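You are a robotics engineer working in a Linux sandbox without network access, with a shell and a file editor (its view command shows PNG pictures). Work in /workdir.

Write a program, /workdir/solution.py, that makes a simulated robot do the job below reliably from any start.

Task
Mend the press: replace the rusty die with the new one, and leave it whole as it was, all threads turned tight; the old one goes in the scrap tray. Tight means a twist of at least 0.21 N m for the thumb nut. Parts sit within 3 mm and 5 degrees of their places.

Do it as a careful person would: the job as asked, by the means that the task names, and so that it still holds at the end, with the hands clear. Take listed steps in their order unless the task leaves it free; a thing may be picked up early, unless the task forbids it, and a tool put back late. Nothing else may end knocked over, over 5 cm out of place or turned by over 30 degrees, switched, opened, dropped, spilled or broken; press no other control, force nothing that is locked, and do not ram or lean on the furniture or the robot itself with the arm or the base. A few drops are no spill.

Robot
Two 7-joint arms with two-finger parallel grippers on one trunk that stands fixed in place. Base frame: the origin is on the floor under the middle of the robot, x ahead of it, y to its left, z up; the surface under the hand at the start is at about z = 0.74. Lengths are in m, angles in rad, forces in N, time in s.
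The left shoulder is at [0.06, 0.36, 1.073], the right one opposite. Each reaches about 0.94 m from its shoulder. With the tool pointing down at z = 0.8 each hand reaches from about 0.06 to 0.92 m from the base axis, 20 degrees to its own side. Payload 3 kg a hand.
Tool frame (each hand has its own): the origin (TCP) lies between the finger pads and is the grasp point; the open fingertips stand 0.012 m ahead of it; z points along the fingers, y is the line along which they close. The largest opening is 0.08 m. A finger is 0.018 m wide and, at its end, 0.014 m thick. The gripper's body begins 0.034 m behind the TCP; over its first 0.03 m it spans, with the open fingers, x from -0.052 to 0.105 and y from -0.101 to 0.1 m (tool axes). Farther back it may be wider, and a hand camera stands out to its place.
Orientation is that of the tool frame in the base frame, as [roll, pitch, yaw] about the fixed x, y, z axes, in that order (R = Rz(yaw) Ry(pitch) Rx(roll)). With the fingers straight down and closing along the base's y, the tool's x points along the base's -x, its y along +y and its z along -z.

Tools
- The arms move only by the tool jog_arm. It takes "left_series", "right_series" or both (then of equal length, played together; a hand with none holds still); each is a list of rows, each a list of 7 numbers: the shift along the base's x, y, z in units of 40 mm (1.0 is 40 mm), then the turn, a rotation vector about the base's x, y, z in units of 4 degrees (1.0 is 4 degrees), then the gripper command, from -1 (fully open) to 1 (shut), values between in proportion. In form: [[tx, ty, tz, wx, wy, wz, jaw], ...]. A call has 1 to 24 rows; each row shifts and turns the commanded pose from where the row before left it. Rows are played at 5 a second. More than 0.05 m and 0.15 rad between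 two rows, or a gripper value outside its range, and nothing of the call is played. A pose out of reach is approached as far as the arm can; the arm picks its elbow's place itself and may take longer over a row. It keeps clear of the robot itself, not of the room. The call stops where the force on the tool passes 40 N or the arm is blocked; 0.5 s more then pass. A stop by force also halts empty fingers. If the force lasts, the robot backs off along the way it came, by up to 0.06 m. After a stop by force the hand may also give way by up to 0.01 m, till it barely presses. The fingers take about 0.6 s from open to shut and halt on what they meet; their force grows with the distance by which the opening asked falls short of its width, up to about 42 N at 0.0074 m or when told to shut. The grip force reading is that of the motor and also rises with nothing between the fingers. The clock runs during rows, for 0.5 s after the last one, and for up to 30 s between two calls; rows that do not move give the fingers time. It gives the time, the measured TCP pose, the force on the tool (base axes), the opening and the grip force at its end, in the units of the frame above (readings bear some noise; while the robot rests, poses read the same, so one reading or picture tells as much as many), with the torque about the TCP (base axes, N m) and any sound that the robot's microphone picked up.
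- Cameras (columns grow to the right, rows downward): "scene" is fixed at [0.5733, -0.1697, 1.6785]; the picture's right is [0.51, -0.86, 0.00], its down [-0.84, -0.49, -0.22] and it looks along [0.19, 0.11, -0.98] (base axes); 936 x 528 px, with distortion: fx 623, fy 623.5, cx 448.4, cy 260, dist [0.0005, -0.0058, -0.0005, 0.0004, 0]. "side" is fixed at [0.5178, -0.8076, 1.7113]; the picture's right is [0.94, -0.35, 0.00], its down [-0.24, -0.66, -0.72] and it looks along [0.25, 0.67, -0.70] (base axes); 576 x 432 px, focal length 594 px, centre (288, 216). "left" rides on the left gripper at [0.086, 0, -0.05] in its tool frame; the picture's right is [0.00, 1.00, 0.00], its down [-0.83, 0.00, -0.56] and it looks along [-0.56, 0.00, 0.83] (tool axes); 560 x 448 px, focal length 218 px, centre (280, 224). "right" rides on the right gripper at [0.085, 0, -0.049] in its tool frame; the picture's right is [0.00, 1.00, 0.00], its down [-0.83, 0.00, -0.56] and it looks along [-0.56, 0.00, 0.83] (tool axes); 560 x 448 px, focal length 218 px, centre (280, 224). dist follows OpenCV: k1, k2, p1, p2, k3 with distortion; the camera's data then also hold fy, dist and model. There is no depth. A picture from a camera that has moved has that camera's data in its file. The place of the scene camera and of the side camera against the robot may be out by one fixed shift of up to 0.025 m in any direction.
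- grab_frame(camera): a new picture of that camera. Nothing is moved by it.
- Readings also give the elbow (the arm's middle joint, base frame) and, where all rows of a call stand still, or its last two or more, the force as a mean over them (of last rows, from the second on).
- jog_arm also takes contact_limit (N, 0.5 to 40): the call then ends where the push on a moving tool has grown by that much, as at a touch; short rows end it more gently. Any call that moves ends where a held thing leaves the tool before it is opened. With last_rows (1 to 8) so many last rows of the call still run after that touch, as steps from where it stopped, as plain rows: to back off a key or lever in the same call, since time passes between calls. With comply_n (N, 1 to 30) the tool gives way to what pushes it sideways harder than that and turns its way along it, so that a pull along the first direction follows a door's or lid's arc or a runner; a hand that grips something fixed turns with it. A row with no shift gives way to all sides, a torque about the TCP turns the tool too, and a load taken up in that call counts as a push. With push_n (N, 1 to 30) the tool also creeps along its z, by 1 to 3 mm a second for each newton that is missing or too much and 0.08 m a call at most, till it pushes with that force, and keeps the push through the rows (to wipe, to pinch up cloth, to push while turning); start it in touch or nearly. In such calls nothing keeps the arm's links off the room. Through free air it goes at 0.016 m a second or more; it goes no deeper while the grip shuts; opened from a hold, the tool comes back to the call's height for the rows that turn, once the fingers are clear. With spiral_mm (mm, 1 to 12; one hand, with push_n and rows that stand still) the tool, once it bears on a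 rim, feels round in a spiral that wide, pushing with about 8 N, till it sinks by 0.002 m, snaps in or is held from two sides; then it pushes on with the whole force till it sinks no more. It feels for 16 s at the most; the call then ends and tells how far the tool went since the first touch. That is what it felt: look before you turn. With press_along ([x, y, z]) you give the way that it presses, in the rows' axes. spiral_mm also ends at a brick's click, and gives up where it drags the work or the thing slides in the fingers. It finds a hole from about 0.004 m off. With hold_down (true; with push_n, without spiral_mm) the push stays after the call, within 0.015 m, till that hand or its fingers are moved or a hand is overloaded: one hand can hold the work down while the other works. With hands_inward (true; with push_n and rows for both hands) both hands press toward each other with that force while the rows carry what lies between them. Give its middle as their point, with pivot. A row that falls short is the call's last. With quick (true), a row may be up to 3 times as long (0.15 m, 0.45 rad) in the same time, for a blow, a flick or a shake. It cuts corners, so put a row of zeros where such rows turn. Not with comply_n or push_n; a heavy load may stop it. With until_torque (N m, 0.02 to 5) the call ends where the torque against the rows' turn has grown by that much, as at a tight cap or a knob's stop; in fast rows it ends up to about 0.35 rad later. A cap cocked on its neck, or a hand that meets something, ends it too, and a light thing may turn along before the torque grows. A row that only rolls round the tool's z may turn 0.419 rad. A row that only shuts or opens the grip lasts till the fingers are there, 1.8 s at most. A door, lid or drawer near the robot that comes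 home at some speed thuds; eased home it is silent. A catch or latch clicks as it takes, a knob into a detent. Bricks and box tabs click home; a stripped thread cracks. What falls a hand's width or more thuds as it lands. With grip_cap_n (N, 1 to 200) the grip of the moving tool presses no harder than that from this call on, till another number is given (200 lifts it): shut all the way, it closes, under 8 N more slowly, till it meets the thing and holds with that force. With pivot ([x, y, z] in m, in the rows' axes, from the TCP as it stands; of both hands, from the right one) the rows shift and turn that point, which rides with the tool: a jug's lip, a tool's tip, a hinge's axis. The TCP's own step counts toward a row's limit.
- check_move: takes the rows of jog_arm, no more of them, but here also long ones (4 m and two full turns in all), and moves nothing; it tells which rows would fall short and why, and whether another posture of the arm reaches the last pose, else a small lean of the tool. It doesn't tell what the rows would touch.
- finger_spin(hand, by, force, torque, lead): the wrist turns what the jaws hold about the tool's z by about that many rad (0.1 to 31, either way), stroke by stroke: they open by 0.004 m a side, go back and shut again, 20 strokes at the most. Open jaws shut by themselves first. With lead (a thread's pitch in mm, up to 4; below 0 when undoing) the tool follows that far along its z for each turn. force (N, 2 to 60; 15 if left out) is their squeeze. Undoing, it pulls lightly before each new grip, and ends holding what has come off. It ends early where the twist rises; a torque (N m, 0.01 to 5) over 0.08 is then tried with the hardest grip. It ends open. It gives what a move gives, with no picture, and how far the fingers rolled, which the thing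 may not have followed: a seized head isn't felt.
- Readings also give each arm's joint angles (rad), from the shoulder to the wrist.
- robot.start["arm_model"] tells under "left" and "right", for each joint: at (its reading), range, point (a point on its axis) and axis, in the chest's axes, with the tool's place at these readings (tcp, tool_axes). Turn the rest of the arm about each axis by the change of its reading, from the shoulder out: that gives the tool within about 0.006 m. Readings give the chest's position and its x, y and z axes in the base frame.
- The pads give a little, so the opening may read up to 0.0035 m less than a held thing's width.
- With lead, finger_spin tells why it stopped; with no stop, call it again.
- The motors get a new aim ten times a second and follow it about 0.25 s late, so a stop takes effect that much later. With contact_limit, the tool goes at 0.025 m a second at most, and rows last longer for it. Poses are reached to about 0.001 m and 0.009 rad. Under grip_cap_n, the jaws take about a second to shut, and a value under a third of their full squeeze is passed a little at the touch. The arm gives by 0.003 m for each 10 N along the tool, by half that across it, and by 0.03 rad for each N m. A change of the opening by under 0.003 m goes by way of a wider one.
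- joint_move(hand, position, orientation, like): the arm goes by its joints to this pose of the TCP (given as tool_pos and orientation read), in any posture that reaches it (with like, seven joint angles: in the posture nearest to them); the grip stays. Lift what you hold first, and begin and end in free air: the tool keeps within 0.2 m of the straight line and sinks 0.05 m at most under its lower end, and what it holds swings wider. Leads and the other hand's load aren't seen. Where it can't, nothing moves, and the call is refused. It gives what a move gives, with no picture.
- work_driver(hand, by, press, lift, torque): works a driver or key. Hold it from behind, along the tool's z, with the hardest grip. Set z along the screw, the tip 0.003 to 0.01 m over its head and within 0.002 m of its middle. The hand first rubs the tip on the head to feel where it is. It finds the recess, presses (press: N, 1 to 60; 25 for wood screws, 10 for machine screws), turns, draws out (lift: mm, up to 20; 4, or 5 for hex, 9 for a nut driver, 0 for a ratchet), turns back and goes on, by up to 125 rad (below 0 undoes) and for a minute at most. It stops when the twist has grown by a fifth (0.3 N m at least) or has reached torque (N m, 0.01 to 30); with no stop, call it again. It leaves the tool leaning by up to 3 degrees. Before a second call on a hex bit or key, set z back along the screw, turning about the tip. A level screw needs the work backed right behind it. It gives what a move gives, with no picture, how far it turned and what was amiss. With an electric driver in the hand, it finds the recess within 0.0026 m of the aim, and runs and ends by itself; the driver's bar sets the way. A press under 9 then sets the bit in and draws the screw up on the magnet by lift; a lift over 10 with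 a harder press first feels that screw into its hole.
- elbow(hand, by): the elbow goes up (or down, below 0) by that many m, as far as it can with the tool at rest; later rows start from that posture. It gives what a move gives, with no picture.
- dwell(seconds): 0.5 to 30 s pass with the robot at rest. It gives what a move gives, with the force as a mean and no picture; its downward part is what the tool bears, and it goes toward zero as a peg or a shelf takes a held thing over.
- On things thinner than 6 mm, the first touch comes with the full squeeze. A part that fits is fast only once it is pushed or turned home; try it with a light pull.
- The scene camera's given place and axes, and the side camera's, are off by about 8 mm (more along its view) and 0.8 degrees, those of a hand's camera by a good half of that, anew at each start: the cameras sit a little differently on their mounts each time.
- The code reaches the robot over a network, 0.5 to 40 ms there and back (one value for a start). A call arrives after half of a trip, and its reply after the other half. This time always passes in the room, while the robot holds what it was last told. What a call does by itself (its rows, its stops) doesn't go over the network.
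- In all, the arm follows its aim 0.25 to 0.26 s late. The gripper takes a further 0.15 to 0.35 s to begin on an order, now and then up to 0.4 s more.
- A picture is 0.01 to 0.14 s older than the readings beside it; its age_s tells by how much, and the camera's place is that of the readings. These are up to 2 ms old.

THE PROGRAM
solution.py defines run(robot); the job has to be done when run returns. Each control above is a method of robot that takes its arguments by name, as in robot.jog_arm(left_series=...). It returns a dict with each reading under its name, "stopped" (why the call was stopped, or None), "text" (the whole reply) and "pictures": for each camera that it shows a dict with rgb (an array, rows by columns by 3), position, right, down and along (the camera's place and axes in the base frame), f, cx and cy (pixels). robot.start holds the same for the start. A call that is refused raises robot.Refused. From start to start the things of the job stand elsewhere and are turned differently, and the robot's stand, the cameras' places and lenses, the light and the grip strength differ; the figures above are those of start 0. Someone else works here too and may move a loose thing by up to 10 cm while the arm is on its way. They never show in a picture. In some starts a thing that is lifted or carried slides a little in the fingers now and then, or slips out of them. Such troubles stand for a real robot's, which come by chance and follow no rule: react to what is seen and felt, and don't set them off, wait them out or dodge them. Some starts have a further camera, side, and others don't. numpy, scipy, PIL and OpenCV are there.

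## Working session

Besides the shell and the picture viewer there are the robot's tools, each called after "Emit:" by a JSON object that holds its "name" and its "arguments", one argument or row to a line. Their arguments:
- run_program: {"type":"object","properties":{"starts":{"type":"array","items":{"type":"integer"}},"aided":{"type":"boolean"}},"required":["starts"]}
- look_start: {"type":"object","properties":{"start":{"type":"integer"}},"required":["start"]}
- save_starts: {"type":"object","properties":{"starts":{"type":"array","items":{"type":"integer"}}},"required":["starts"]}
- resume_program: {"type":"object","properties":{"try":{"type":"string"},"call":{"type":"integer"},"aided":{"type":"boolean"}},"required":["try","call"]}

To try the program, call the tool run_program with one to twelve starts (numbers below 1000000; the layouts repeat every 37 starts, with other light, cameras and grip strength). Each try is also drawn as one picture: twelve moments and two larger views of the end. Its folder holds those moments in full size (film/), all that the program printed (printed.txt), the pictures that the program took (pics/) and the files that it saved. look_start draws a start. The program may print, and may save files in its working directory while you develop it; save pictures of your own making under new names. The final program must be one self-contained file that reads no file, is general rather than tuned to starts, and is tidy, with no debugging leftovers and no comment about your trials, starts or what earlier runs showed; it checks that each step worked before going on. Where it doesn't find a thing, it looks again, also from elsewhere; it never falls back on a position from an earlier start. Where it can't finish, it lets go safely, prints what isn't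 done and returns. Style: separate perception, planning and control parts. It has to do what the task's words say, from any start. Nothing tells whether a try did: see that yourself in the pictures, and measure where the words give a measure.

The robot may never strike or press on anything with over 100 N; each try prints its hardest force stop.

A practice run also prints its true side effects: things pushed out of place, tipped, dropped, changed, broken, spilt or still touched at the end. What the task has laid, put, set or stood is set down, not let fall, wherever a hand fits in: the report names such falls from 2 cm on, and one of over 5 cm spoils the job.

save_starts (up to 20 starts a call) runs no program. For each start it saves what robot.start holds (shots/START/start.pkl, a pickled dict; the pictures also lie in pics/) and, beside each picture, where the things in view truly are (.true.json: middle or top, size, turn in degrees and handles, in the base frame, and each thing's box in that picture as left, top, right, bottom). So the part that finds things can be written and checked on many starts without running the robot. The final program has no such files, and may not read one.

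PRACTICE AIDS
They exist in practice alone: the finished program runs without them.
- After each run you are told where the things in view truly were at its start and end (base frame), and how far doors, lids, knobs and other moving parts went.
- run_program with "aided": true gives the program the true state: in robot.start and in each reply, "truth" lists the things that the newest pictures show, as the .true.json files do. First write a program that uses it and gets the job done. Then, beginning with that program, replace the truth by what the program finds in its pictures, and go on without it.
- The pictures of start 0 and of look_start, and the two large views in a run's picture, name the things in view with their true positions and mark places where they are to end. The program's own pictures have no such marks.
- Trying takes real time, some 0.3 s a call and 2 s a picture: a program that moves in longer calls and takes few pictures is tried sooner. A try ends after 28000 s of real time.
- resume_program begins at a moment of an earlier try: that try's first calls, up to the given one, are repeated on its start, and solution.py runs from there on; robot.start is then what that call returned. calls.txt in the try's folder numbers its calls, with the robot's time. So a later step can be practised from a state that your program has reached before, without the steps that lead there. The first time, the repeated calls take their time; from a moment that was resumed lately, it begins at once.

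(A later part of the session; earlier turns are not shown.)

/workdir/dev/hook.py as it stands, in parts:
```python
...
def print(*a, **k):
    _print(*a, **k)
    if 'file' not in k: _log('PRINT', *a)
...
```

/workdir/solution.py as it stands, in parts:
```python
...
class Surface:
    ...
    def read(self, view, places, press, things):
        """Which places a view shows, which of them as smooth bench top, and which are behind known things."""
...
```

```bash
cd /workdir; cmp solution.py dev/final_v6.py && echo same; wc -l solution.py; ls runs | tail -5; ls runs/065 runs/064
```

```text
same
2169 solution.py
065_start1190
065_start1191
065_start1192
065_start1193
065_start1194ls: cannot access 'runs/065': No such file or directory
ls: cannot access 'runs/064': No such file or directory
```

```bash
cd /workdir; ls runs/065_start1186 runs/064_start1171; cat runs/065_start1186/printed.txt | tail -30; echo ------; cat runs/064_start1171/printed.txt | tail -30
```

```text
runs/064_start1171:
calls.txt
film
film.png
pics
printed.txt
solution.py

runs/065_start1186:
calls.txt
film
film.png
pics
printed.txt
solution.py
Trouble: the right thumb nut slipped out of the fingers.
Trouble: the right thumb nut lay where no hand could take it.
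Trouble: the right thumb nut lay where no hand could take it.
Trouble: the right thumb nut lay where no hand could take it.
Trouble: the right thumb nut lay where no hand could take it.
Trouble: the right thumb nut lay where no hand could take it.
Trouble: the right thumb nut lay where no hand could take it.
Trouble: the right thumb nut lay where no hand could take it.
Trouble: the right thumb nut lay where no hand could take it.
Trouble: the right thumb nut lay where no hand could take it.
Trouble: the right thumb nut lay where no hand could take it.
Trouble: the right thumb nut lay where no hand could take it.
Trouble: the right thumb nut lay where no hand could take it.
Stopped: the same stage went wrong again and again. Not done: set the right thumb nut aside; set the left thumb nut aside; put the rusty die in the scrap tray; fit the new die; put the bridge back; screw the right thumb nut on tight; screw the left thumb nut on tight.
------
Trouble: the right thumb nut slipped out of the fingers.
Stopped: the right thumb nut is not to be seen within reach. Not done: take the right thumb nut off; take the left thumb nut off; set the bridge aside; set the right thumb nut aside; set the left thumb nut aside; put the rusty die in the scrap tray; fit the new die; put the bridge back; screw the right thumb nut on tight; screw the left thumb nut on tight.
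```

View /workdir/runs/065_start1186/film.png

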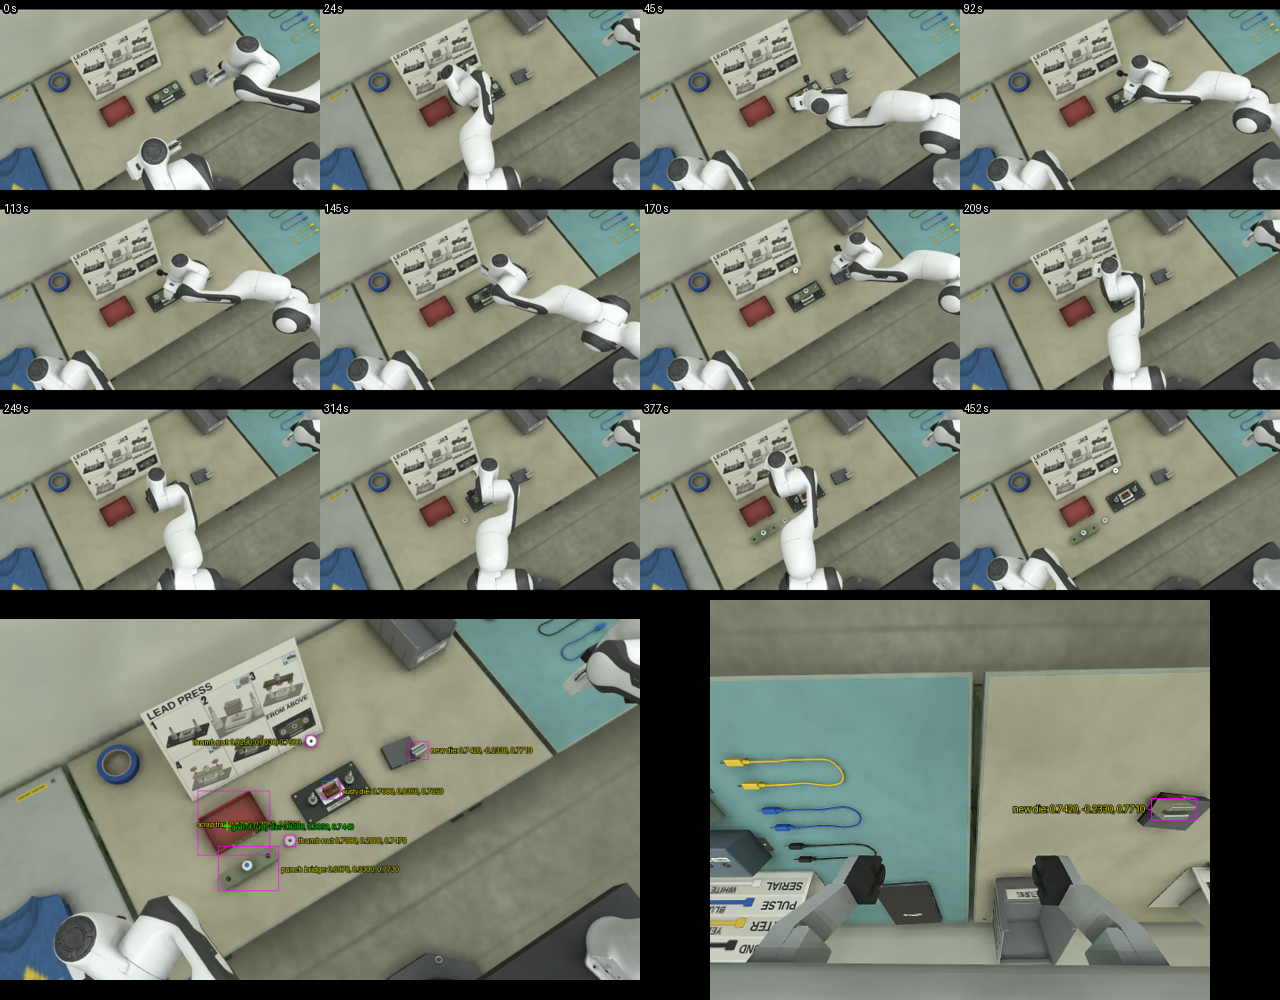

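View /workdir/runs/064_start1171/film.png

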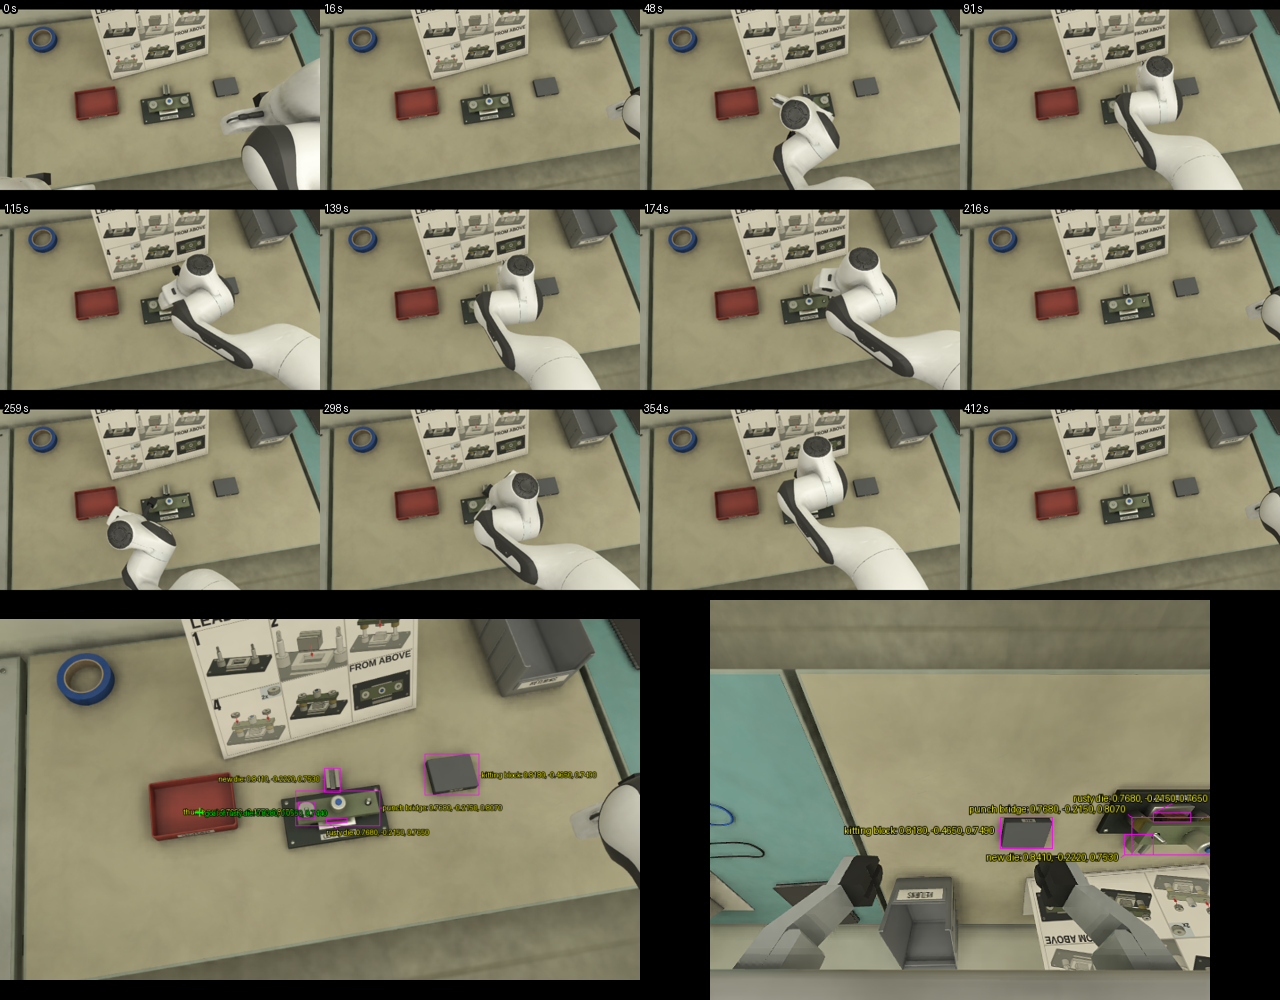

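Emit:
{"name": "run_program", "arguments": {
  "starts": [1195,1196,1197,1198,1199,1200,1201,1202,1203,1204,1205,1206]
}}

```text
start 1195: the program ran to its end; ended at 661 s after 341 calls; force stops 0; side effects: none; picture: runs/066_start1195/film.png
truly, at the start (base frame, m): new die middle [0.746, -0.08, 0.753], turned -129.0 degrees; punch bridge middle [0.768, 0.085, 0.807], turned -90.0 degrees; thumb nut middle [0.768, 0.143, 0.815], turned -90.0 degrees; thumb nut middle [0.768, 0.027, 0.815], turned -90.0 degrees; rusty die middle [0.768, 0.085, 0.765], turned -90.0 degrees; former scrap top [0.828, 0.355, 0.744], turned -90.0 degrees; kitting block middle [0.818, -0.165, 0.749], turned -90.0 degrees
truly, at the end (base frame, m): new die middle [0.768, 0.085, 0.765], turned 90.0 degrees; punch bridge middle [0.768, 0.084, 0.807], turned -90.0 degrees; thumb nut middle [0.768, 0.143, 0.815], turned -47.0 degrees; thumb nut middle [0.768, 0.027, 0.815], turned -99.0 degrees; rusty die middle [0.828, 0.356, 0.757], turned -90.0 degrees; former scrap top [0.828, 0.355, 0.744], turned -90.0 degrees; scrap tray middle [0.828, 0.355, 0.756], turned -90.0 degrees
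Done: the new die is in, both nuts are tight, and the rusty die is in the scrap tray.

start 1196: the program ran to its end; ended at 690 s after 379 calls; force stops 0; side effects: none; picture: runs/066_start1196/film.png
truly, at the start (base frame, m): new die middle [0.699, -0.224, 0.753], turned 46.0 degrees; punch bridge middle [0.768, -0.015, 0.807], turned -90.0 degrees; thumb nut middle [0.768, 0.043, 0.815], turned -90.0 degrees; thumb nut middle [0.768, -0.073, 0.815], turned -90.0 degrees; rusty die middle [0.768, -0.015, 0.765], turned -90.0 degrees; former scrap top [0.828, 0.255, 0.744], turned -90.0 degrees; kitting block middle [0.818, -0.265, 0.749], turned -90.0 degrees; scrap tray middle [0.828, 0.255, 0.756], turned -90.0 degrees
truly, at the end (base frame, m): new die middle [0.768, -0.015, 0.765], turned 90.0 degrees; punch bridge middle [0.768, -0.015, 0.807], turned -90.0 degrees; thumb nut middle [0.768, 0.043, 0.815], turned -51.0 degrees; thumb nut middle [0.768, -0.073, 0.815], turned -137.0 degrees; rusty die middle [0.826, 0.257, 0.757], turned -90.0 degrees; former scrap top [0.828, 0.255, 0.744], turned -90.0 degrees
Done: the new die is in, both nuts are tight, and the rusty die is in the scrap tray.

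start 1197: the program ran to its end; ended at 692 s after 360 calls; force stops 0; side effects: none; picture: runs/066_start1197/film.png
truly, at the start (base frame, m): new die middle [0.859, -0.068, 0.753], turned -164.0 degrees; punch bridge middle [0.768, 0.035, 0.807], turned -90.0 degrees; thumb nut middle [0.768, 0.093, 0.815], turned -90.0 degrees; thumb nut middle [0.768, -0.023, 0.815], turned -90.0 degrees; rusty die middle [0.768, 0.035, 0.765], turned -90.0 degrees; former scrap top [0.828, 0.305, 0.744], turned -90.0 degrees; kitting block middle [0.818, -0.215, 0.749], turned -90.0 degrees
truly, at the end (base frame, m): new die middle [0.768, 0.034, 0.765], turned 90.0 degrees; punch bridge middle [0.768, 0.035, 0.807], turned -90.0 degrees; thumb nut middle [0.768, 0.093, 0.815], turned -43.0 degrees; thumb nut middle [0.768, -0.023, 0.815], turned -64.0 degrees; rusty die middle [0.82, 0.305, 0.757], turned -90.0 degrees; former scrap top [0.828, 0.305, 0.744], turned -90.0 degrees; scrap tray middle [0.828, 0.305, 0.756], turned -90.0 degrees
Trouble: the right thumb nut slipped out of the fingers.
Done: the new die is in, both nuts are tight, and the rusty die is in the scrap tray.

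start 1198: the program ran to its end; ended at 707 s after 387 calls; force stops 0; side effects: none; picture: runs/066_start1198/film.png
truly, at the start (base frame, m): new die middle [0.829, -0.144, 0.753], turned -166.0 degrees; punch bridge middle [0.768, -0.015, 0.807], turned -90.0 degrees; thumb nut middle [0.768, 0.043, 0.815], turned -90.0 degrees; thumb nut middle [0.768, -0.073, 0.815], turned -90.0 degrees; rusty die middle [0.768, -0.015, 0.765], turned -90.0 degrees; former scrap top [0.828, 0.255, 0.744], turned -90.0 degrees; kitting block middle [0.818, -0.265, 0.749], turned -90.0 degrees; scrap tray middle [0.828, 0.255, 0.756], turned -90.0 degrees
truly, at the end (base frame, m): new die middle [0.768, -0.016, 0.765], turned -90.0 degrees; punch bridge middle [0.768, -0.015, 0.807], turned -90.0 degrees; thumb nut middle [0.768, 0.043, 0.815], turned -7.0 degrees; thumb nut middle [0.768, -0.073, 0.815], turned -37.0 degrees; rusty die middle [0.827, 0.256, 0.757], turned -90.0 degrees; former scrap top [0.828, 0.255, 0.744], turned -90.0 degrees
Trouble: the left thumb nut is not where it was.
Done: the new die is in, both nuts are tight, and the rusty die is in the scrap tray.

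start 1199: the program ran to its end; ended at 691 s after 395 calls; force stops 0; side effects: none; picture: runs/066_start1199/film.png
truly, at the start (base frame, m): new die middle [0.883, -0.303, 0.753], turned -46.0 degrees; punch bridge middle [0.768, -0.015, 0.807], turned -90.0 degrees; thumb nut middle [0.768, 0.043, 0.815], turned -90.0 degrees; thumb nut middle [0.768, -0.073, 0.815], turned -90.0 degrees; rusty die middle [0.768, -0.015, 0.765], turned -90.0 degrees; former scrap top [0.828, 0.255, 0.744], turned -90.0 degrees; scrap tray middle [0.828, 0.255, 0.756], turned -90.0 degrees
truly, at the end (base frame, m): new die middle [0.768, -0.015, 0.765], turned 90.0 degrees; punch bridge middle [0.768, -0.015, 0.807], turned -90.0 degrees; thumb nut middle [0.768, 0.043, 0.815], turned -94.0 degrees; thumb nut middle [0.768, -0.073, 0.815], turned -91.0 degrees; rusty die middle [0.826, 0.255, 0.757], turned -90.0 degrees; former scrap top [0.828, 0.255, 0.744], turned -90.0 degrees
Done: the new die is in, both nuts are tight, and the rusty die is in the scrap tray.

start 1200: the program ran to its end; ended at 669 s after 350 calls; force stops 0; side effects: none; picture: runs/066_start1200/film.png
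truly, at the start (base frame, m): new die middle [0.773, -0.344, 0.753], turned -4.0 degrees; punch bridge middle [0.768, -0.015, 0.807], turned -90.0 degrees; thumb nut middle [0.768, 0.043, 0.815], turned -90.0 degrees; thumb nut middle [0.768, -0.073, 0.815], turned -90.0 degrees; rusty die middle [0.768, -0.015, 0.765], turned -90.0 degrees; former scrap top [0.828, 0.255, 0.744], turned -90.0 degrees; kitting block middle [0.818, -0.265, 0.749], turned -90.0 degrees; scrap tray middle [0.828, 0.255, 0.756], turned -90.0 degrees
truly, at the end (base frame, m): new die middle [0.768, -0.015, 0.765], turned 90.0 degrees; punch bridge middle [0.768, -0.015, 0.807], turned -90.0 degrees; thumb nut middle [0.768, 0.043, 0.815], turned -36.0 degrees; thumb nut middle [0.768, -0.073, 0.815], turned -38.0 degrees; rusty die middle [0.828, 0.255, 0.757], turned -90.0 degrees; former scrap top [0.828, 0.255, 0.744], turned -90.0 degrees
Trouble: the bridge slipped out of the fingers.
Done: the new die is in, both nuts are tight, and the rusty die is in the scrap tray.

start 1201: the program ran to its end; ended at 739 s after 397 calls; force stops 0; side effects: none; picture: runs/066_start1201/film.png
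truly, at the start (base frame, m): new die middle [0.685, 0.025, 0.753], turned 45.0 degrees; punch bridge middle [0.768, -0.015, 0.807], turned -90.0 degrees; thumb nut middle [0.768, 0.043, 0.815], turned -90.0 degrees; thumb nut middle [0.768, -0.073, 0.815], turned -90.0 degrees; rusty die middle [0.768, -0.015, 0.765], turned -90.0 degrees; former scrap top [0.828, 0.255, 0.744], turned -90.0 degrees; kitting block middle [0.818, -0.265, 0.749], turned -90.0 degrees
truly, at the end (base frame, m): new die middle [0.768, -0.015, 0.765], turned 90.0 degrees; punch bridge middle [0.768, -0.015, 0.807], turned -90.0 degrees; thumb nut middle [0.768, 0.043, 0.815], turned -50.0 degrees; thumb nut middle [0.768, -0.073, 0.815], turned -38.0 degrees; rusty die middle [0.827, 0.254, 0.757], turned -50.0 degrees; former scrap top [0.828, 0.255, 0.744], turned -90.0 degrees
Trouble: the rusty die is not where it was.
Done: the new die is in, both nuts are tight, and the rusty die is in the scrap tray.

start 1202: the program ran to its end; ended at 821 s after 457 calls; force stops 0; side effects: none; picture: runs/066_start1202/film.png
truly, at the start (base frame, m): new die middle [0.727, -0.187, 0.753], turned -5.0 degrees; punch bridge middle [0.768, -0.015, 0.807], turned -90.0 degrees; thumb nut middle [0.768, 0.043, 0.815], turned -90.0 degrees; thumb nut middle [0.768, -0.073, 0.815], turned -90.0 degrees; rusty die middle [0.768, -0.015, 0.765], turned -90.0 degrees; former scrap top [0.828, 0.255, 0.744], turned -90.0 degrees; kitting block middle [0.791, -0.239, 0.749], turned -77.0 degrees
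truly, at the end (base frame, m): new die middle [0.768, -0.015, 0.765], turned 90.0 degrees; punch bridge middle [0.768, -0.015, 0.807], turned -90.0 degrees; thumb nut middle [0.768, 0.043, 0.815], turned 18.0 degrees; thumb nut middle [0.768, -0.073, 0.815], turned -152.0 degrees; rusty die middle [0.827, 0.256, 0.757], turned -90.0 degrees; former scrap top [0.828, 0.255, 0.744], turned -90.0 degrees
Trouble: the left thumb nut slipped out of the fingers.
Trouble: the left thumb nut slipped out of the fingers.
Trouble: the left thumb nut slipped out of the fingers.
Done: the new die is in, both nuts are tight, and the rusty die is in the scrap tray.

start 1203: the program ran to its end; ended at 667 s after 348 calls; force stops 0; side effects: none; picture: runs/066_start1203/film.png
truly, at the start (base frame, m): new die middle [0.699, -0.208, 0.753], turned -165.0 degrees; punch bridge middle [0.768, -0.015, 0.807], turned -90.0 degrees; thumb nut middle [0.768, 0.043, 0.815], turned -90.0 degrees; thumb nut middle [0.768, -0.073, 0.815], turned -90.0 degrees; rusty die middle [0.768, -0.015, 0.765], turned -90.0 degrees; former scrap top [0.828, 0.255, 0.744], turned -90.0 degrees; kitting block middle [0.818, -0.265, 0.749], turned -90.0 degrees
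truly, at the end (base frame, m): new die middle [0.768, -0.016, 0.765], turned -90.0 degrees; punch bridge middle [0.768, -0.015, 0.807], turned -90.0 degrees; thumb nut middle [0.768, 0.043, 0.815], turned -42.0 degrees; thumb nut middle [0.768, -0.073, 0.815], turned -30.0 degrees; rusty die middle [0.827, 0.256, 0.757], turned -90.0 degrees; former scrap top [0.828, 0.255, 0.744], turned -90.0 degrees
Trouble: the rusty die slipped out of the fingers.
Done: the new die is in, both nuts are tight, and the rusty die is in the scrap tray.

start 1204: the program ran to its end; ended at 666 s after 365 calls; force stops 0; side effects: none; picture: runs/066_start1204/film.png
truly, at the start (base frame, m): new die middle [0.725, -0.204, 0.753], turned -14.0 degrees; punch bridge middle [0.768, -0.015, 0.807], turned -90.0 degrees; thumb nut middle [0.768, 0.043, 0.815], turned -90.0 degrees; thumb nut middle [0.768, -0.073, 0.815], turned -90.0 degrees; rusty die middle [0.768, -0.015, 0.765], turned -90.0 degrees; former scrap top [0.828, 0.255, 0.744], turned -90.0 degrees; scrap tray middle [0.828, 0.255, 0.756], turned -90.0 degrees; kitting block middle [0.818, -0.265, 0.749], turned -90.0 degrees
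truly, at the end (base frame, m): new die middle [0.768, -0.016, 0.765], turned 90.0 degrees; punch bridge middle [0.768, -0.015, 0.807], turned -90.0 degrees; thumb nut middle [0.768, 0.043, 0.815], turned -49.0 degrees; thumb nut middle [0.768, -0.073, 0.815], turned -13.0 degrees; rusty die middle [0.827, 0.255, 0.757], turned -130.0 degrees; former scrap top [0.828, 0.255, 0.744], turned -90.0 degrees
Done: the new die is in, both nuts are tight, and the rusty die is in the scrap tray.

start 1205: the program ran to its end; ended at 703 s after 389 calls; force stops 0; side effects: none; picture: runs/066_start1205/film.png
truly, at the start (base frame, m): new die middle [0.691, -0.169, 0.753], turned 145.0 degrees; punch bridge middle [0.768, -0.115, 0.807], turned -90.0 degrees; thumb nut middle [0.768, -0.057, 0.815], turned -90.0 degrees; thumb nut middle [0.768, -0.173, 0.815], turned -90.0 degrees; rusty die middle [0.768, -0.115, 0.765], turned -90.0 degrees; former scrap top [0.828, 0.155, 0.744], turned -90.0 degrees; scrap tray middle [0.828, 0.155, 0.756], turned -90.0 degrees; kitting block middle [0.818, -0.365, 0.749], turned -90.0 degrees
truly, at the end (base frame, m): new die middle [0.768, -0.115, 0.765], turned -90.0 degrees; punch bridge middle [0.768, -0.115, 0.807], turned -90.0 degrees; thumb nut middle [0.768, -0.057, 0.815], turned -82.0 degrees; thumb nut middle [0.768, -0.173, 0.815], turned -52.0 degrees; rusty die middle [0.827, 0.158, 0.757], turned -93.0 degrees; former scrap top [0.828, 0.155, 0.744], turned -90.0 degrees; kitting block middle [0.818, -0.365, 0.749], turned -90.0 degrees
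Trouble: the rusty die slipped out of the fingers.
Trouble: the new die slipped out of the fingers.
Done: the new die is in, both nuts are tight, and the rusty die is in the scrap tray.

start 1206: the program ran to its end; ended at 668 s after 365 calls; force stops 0; side effects: none; picture: runs/066_start1206/film.png
truly, at the start (base frame, m): new die middle [0.9, -0.315, 0.753], turned -160.0 degrees; punch bridge middle [0.768, -0.015, 0.807], turned -90.0 degrees; thumb nut middle [0.768, 0.043, 0.815], turned -90.0 degrees; thumb nut middle [0.768, -0.073, 0.815], turned -90.0 degrees; rusty die middle [0.768, -0.015, 0.765], turned -90.0 degrees; former scrap top [0.828, 0.255, 0.744], turned -90.0 degrees; kitting block middle [0.818, -0.265, 0.749], turned -90.0 degrees
truly, at the end (base frame, m): punch bridge middle [0.768, -0.015, 0.807], turned -90.0 degrees; thumb nut middle [0.768, 0.043, 0.815], turned -89.0 degrees; thumb nut middle [0.768, -0.073, 0.815], turned -105.0 degrees; rusty die middle [0.828, 0.255, 0.757], turned -91.0 degrees; former scrap top [0.828, 0.255, 0.744], turned -90.0 degrees
Done: the new die is in, both nuts are tight, and the rusty die is in the scrap tray.
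```

Emit:
{"name": "run_program", "arguments": {
  "starts": [1207]
}}

```text
start 1207: the program ran to its end; ended at 676 s after 384 calls; force stops 0; side effects: none; picture: runs/067_start1207/film.png
truly, at the start (base frame, m): new die middle [0.753, -0.173, 0.753], turned -145.0 degrees; punch bridge middle [0.768, -0.015, 0.807], turned -90.0 degrees; thumb nut middle [0.768, 0.043, 0.815], turned -90.0 degrees; thumb nut middle [0.768, -0.073, 0.815], turned -90.0 degrees; rusty die middle [0.768, -0.015, 0.765], turned -90.0 degrees; former scrap top [0.828, 0.255, 0.744], turned -90.0 degrees; scrap tray middle [0.828, 0.255, 0.756], turned -90.0 degrees; kitting block middle [0.818, -0.265, 0.749], turned -90.0 degrees; press leaflet middle [1.011, 0.107, 0.873], turned -86.0 degrees
truly, at the end (base frame, m): new die middle [0.768, -0.016, 0.765], turned -90.0 degrees; punch bridge middle [0.768, -0.015, 0.807], turned -90.0 degrees; thumb nut middle [0.768, 0.043, 0.815], turned -91.0 degrees; thumb nut middle [0.768, -0.073, 0.815], turned -86.0 degrees; rusty die middle [0.827, 0.254, 0.757], turned -90.0 degrees; former scrap top [0.828, 0.255, 0.744], turned -90.0 degrees
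Done: the new die is in, both nuts are tight, and the rusty die is in the scrap tray.
```

View /workdir/runs/066_start1206/film.png

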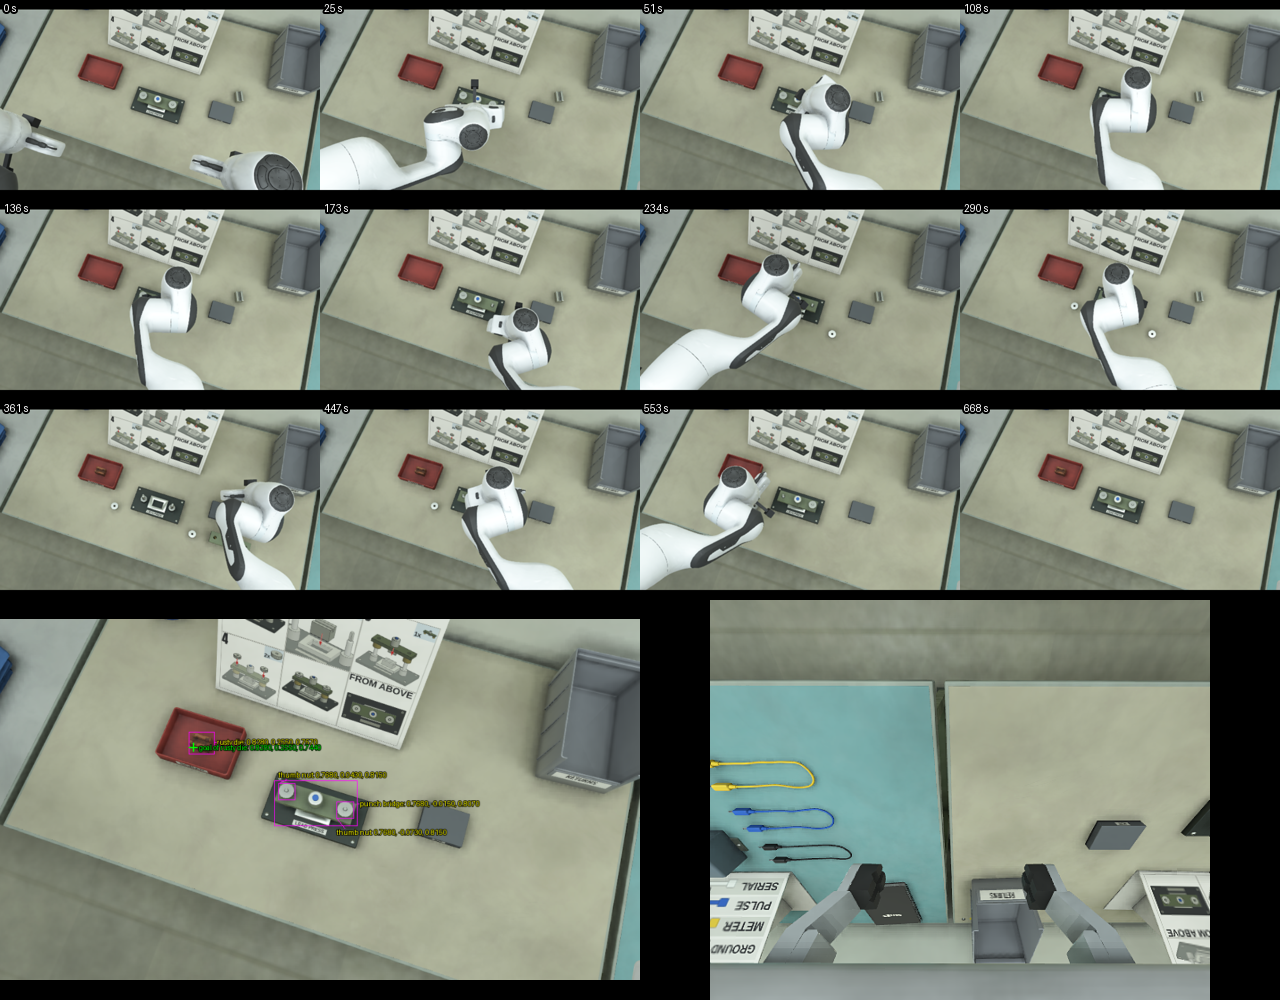

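```bash
cd /workdir; cmp solution.py dev/final_v6.py && echo same; ls runs/066_start1206/pics | tail -12; tail -8 runs/066_start1206/calls.txt | cut -c1-200
```

```text
same
254_right.json
254_right.png
263_right.json
263_right.png
334_right.json
334_right.png
338_left.json
338_left.png
346_left.json
346_left.png
407_left.json
407_left.png
358 657.5 s jog_arm
359 658.8 s jog_arm
360 660.1 s jog_arm
361 661.4 s jog_arm
362 662.6 s jog_arm
363 663.9 s jog_arm
364 663.9 s grab_frame
365 668.3 s jog_arm
```

```bash
cd /workdir; ls runs/066_start1206/pics | grep png | tr '\n' ' '; python3 -c "
from PIL import Image
import glob
fs=sorted(glob.glob('runs/066_start1206/pics/*.png'))
fs=[f for f in fs if 'scene' not in f and 'side' not in f][-8:]
W=Image.new('RGB',(560*4,448*2))
for i,f in enumerate(fs):
    W.paste(Image.open(f).convert('RGB'),((i%4)*560,(i//4)*448))
W.save('dev/check_1206.png'); print(fs)
"
```

```text
000_left.png 000_right.png 000_scene.png 000_side.png 004_left.png 008_right.png 010_scene.png 011_side.png 015_left.png 017_left.png 020_left.png 022_left.png 028_right.png 031_right.png 033_right.png 035_right.png 090_right.png 153_left.png 167_right.png 179_right.png 187_left.png 195_left.png 196_left.png 202_left.png 205_right.png 207_right.png 210_right.png 216_right.png 222_right.png 231_right.png 238_right.png 240_right.png 247_right.png 252_right.png 254_right.png 263_right.png 334_right.png 338_left.png 346_left.png 407_left.png ['runs/066_start1206/pics/247_right.png', 'runs/066_start1206/pics/252_right.png', 'runs/066_start1206/pics/254_right.png', 'runs/066_start1206/pics/263_right.png', 'runs/066_start1206/pics/334_right.png', 'runs/066_start1206/pics/338_left.png', 'runs/066_start1206/pics/346_left.png', 'runs/066_start1206/pics/407_left.png']
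```

```bash
cd /workdir; python3 -c "
from PIL import Image
fs=['210_right','216_right','222_right','231_right']
W=Image.new('RGB',(560*2,448*2))
for i,f in enumerate(fs):
    W.paste(Image.open('runs/066_start1206/pics/%s.png'%f).convert('RGB'),((i%2)*560,(i//2)*448))
W.save('dev/check_1206b.png')
"; grep -nE 'open\(|pickle|truth|\.json|start [0-9]|trial|debug|TODO' solution.py | head; python3 -c "import ast;ast.parse(open('solution.py').read());print('parses')"; grep -nE '^(import|from) ' solution.py; for s in $(seq 1198 1207); do echo "$s: $(cat runs/*_start$s/printed.txt | tr '\n' '|')"; done; echo; cat runs/06[4-7]_start1*/printed.txt | grep -c slipped;  grep -l slipped runs/06[4-7]_start1*/printed.txt | wc -l; grep -l '^Done' runs/06[4-7]_start1*/printed.txt | wc -l; ls -d runs/06[4-7]_start1* | wc -l
```

```text
parses
7:import functools
8:import itertools
9:from dataclasses import dataclass
11:import cv2
12:import numpy as np
13:from scipy import ndimage
14:from scipy.optimize import least_squares
15:from scipy.spatial import ConvexHull, cKDTree
16:from scipy.spatial.transform import Rotation
1198: Trouble: the left thumb nut is not where it was.|Done: the new die is in, both nuts are tight, and the rusty die is in the scrap tray.|
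1199: Done: the new die is in, both nuts are tight, and the rusty die is in the scrap tray.|
1200: Trouble: the bridge slipped out of the fingers.|Done: the new die is in, both nuts are tight, and the rusty die is in the scrap tray.|
1201: Trouble: the rusty die is not where it was.|Done: the new die is in, both nuts are tight, and the rusty die is in the scrap tray.|
1202: Trouble: the left thumb nut slipped out of the fingers.|Trouble: the left thumb nut slipped out of the fingers.|Trouble: the left thumb nut slipped out of the fingers.|Done: the new die is in, both nuts are tight, and the rusty die is in the scrap tray.|
1203: Trouble: the rusty die slipped out of the fingers.|Done: the new die is in, both nuts are tight, and the rusty die is in the scrap tray.|
1204: Done: the new die is in, both nuts are tight, and the rusty die is in the scrap tray.|
1205: Trouble: the rusty die slipped out of the fingers.|Trouble: the new die slipped out of the fingers.|Done: the new die is in, both nuts are tight, and the rusty die is in the scrap tray.|
1206: Done: the new die is in, both nuts are tight, and the rusty die is in the scrap tray.|
1207: Done: the new die is in, both nuts are tight, and the rusty die is in the scrap tray.|

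23
14
35
37
```

View /workdir/dev/check_1206b.png

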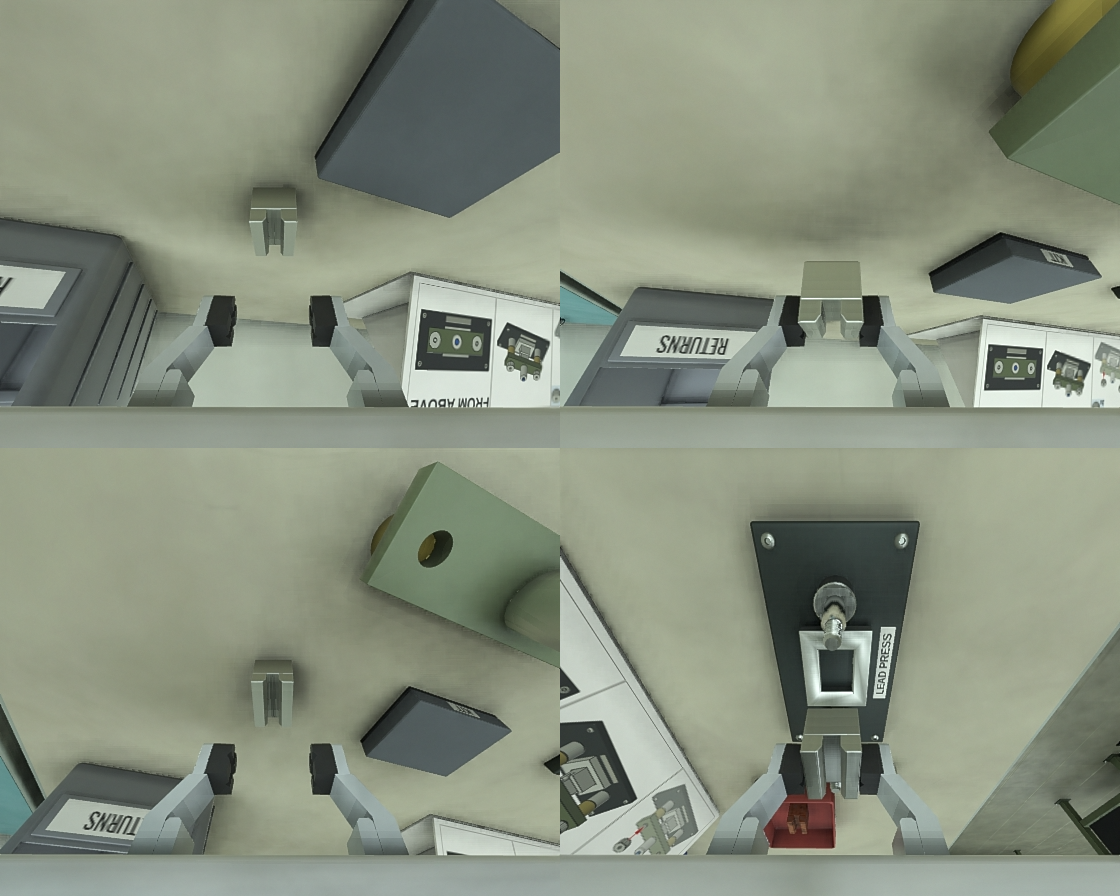

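```bash
cd /workdir; python3 -c "
from PIL import Image
fs=['238_right','240_right','247_right','252_right']
W=Image.new('RGB',(560*2,448*2))
for i,f in enumerate(fs):
    W.paste(Image.open('runs/066_start1206/pics/%s.png'%f).convert('RGB'),((i%2)*560,(i//2)*448))
W.save('dev/check_1206c.png')
"
```

```text
(no output)
```

View /workdir/dev/check_1206c.png

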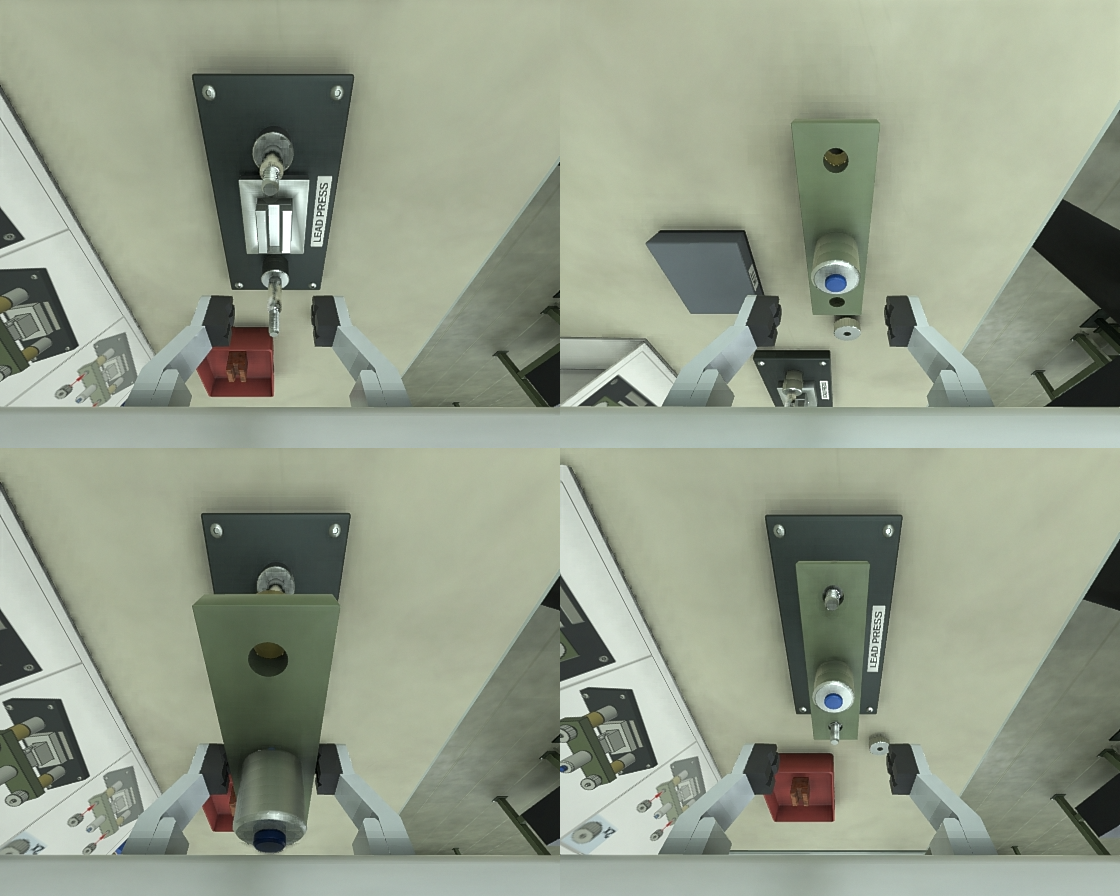

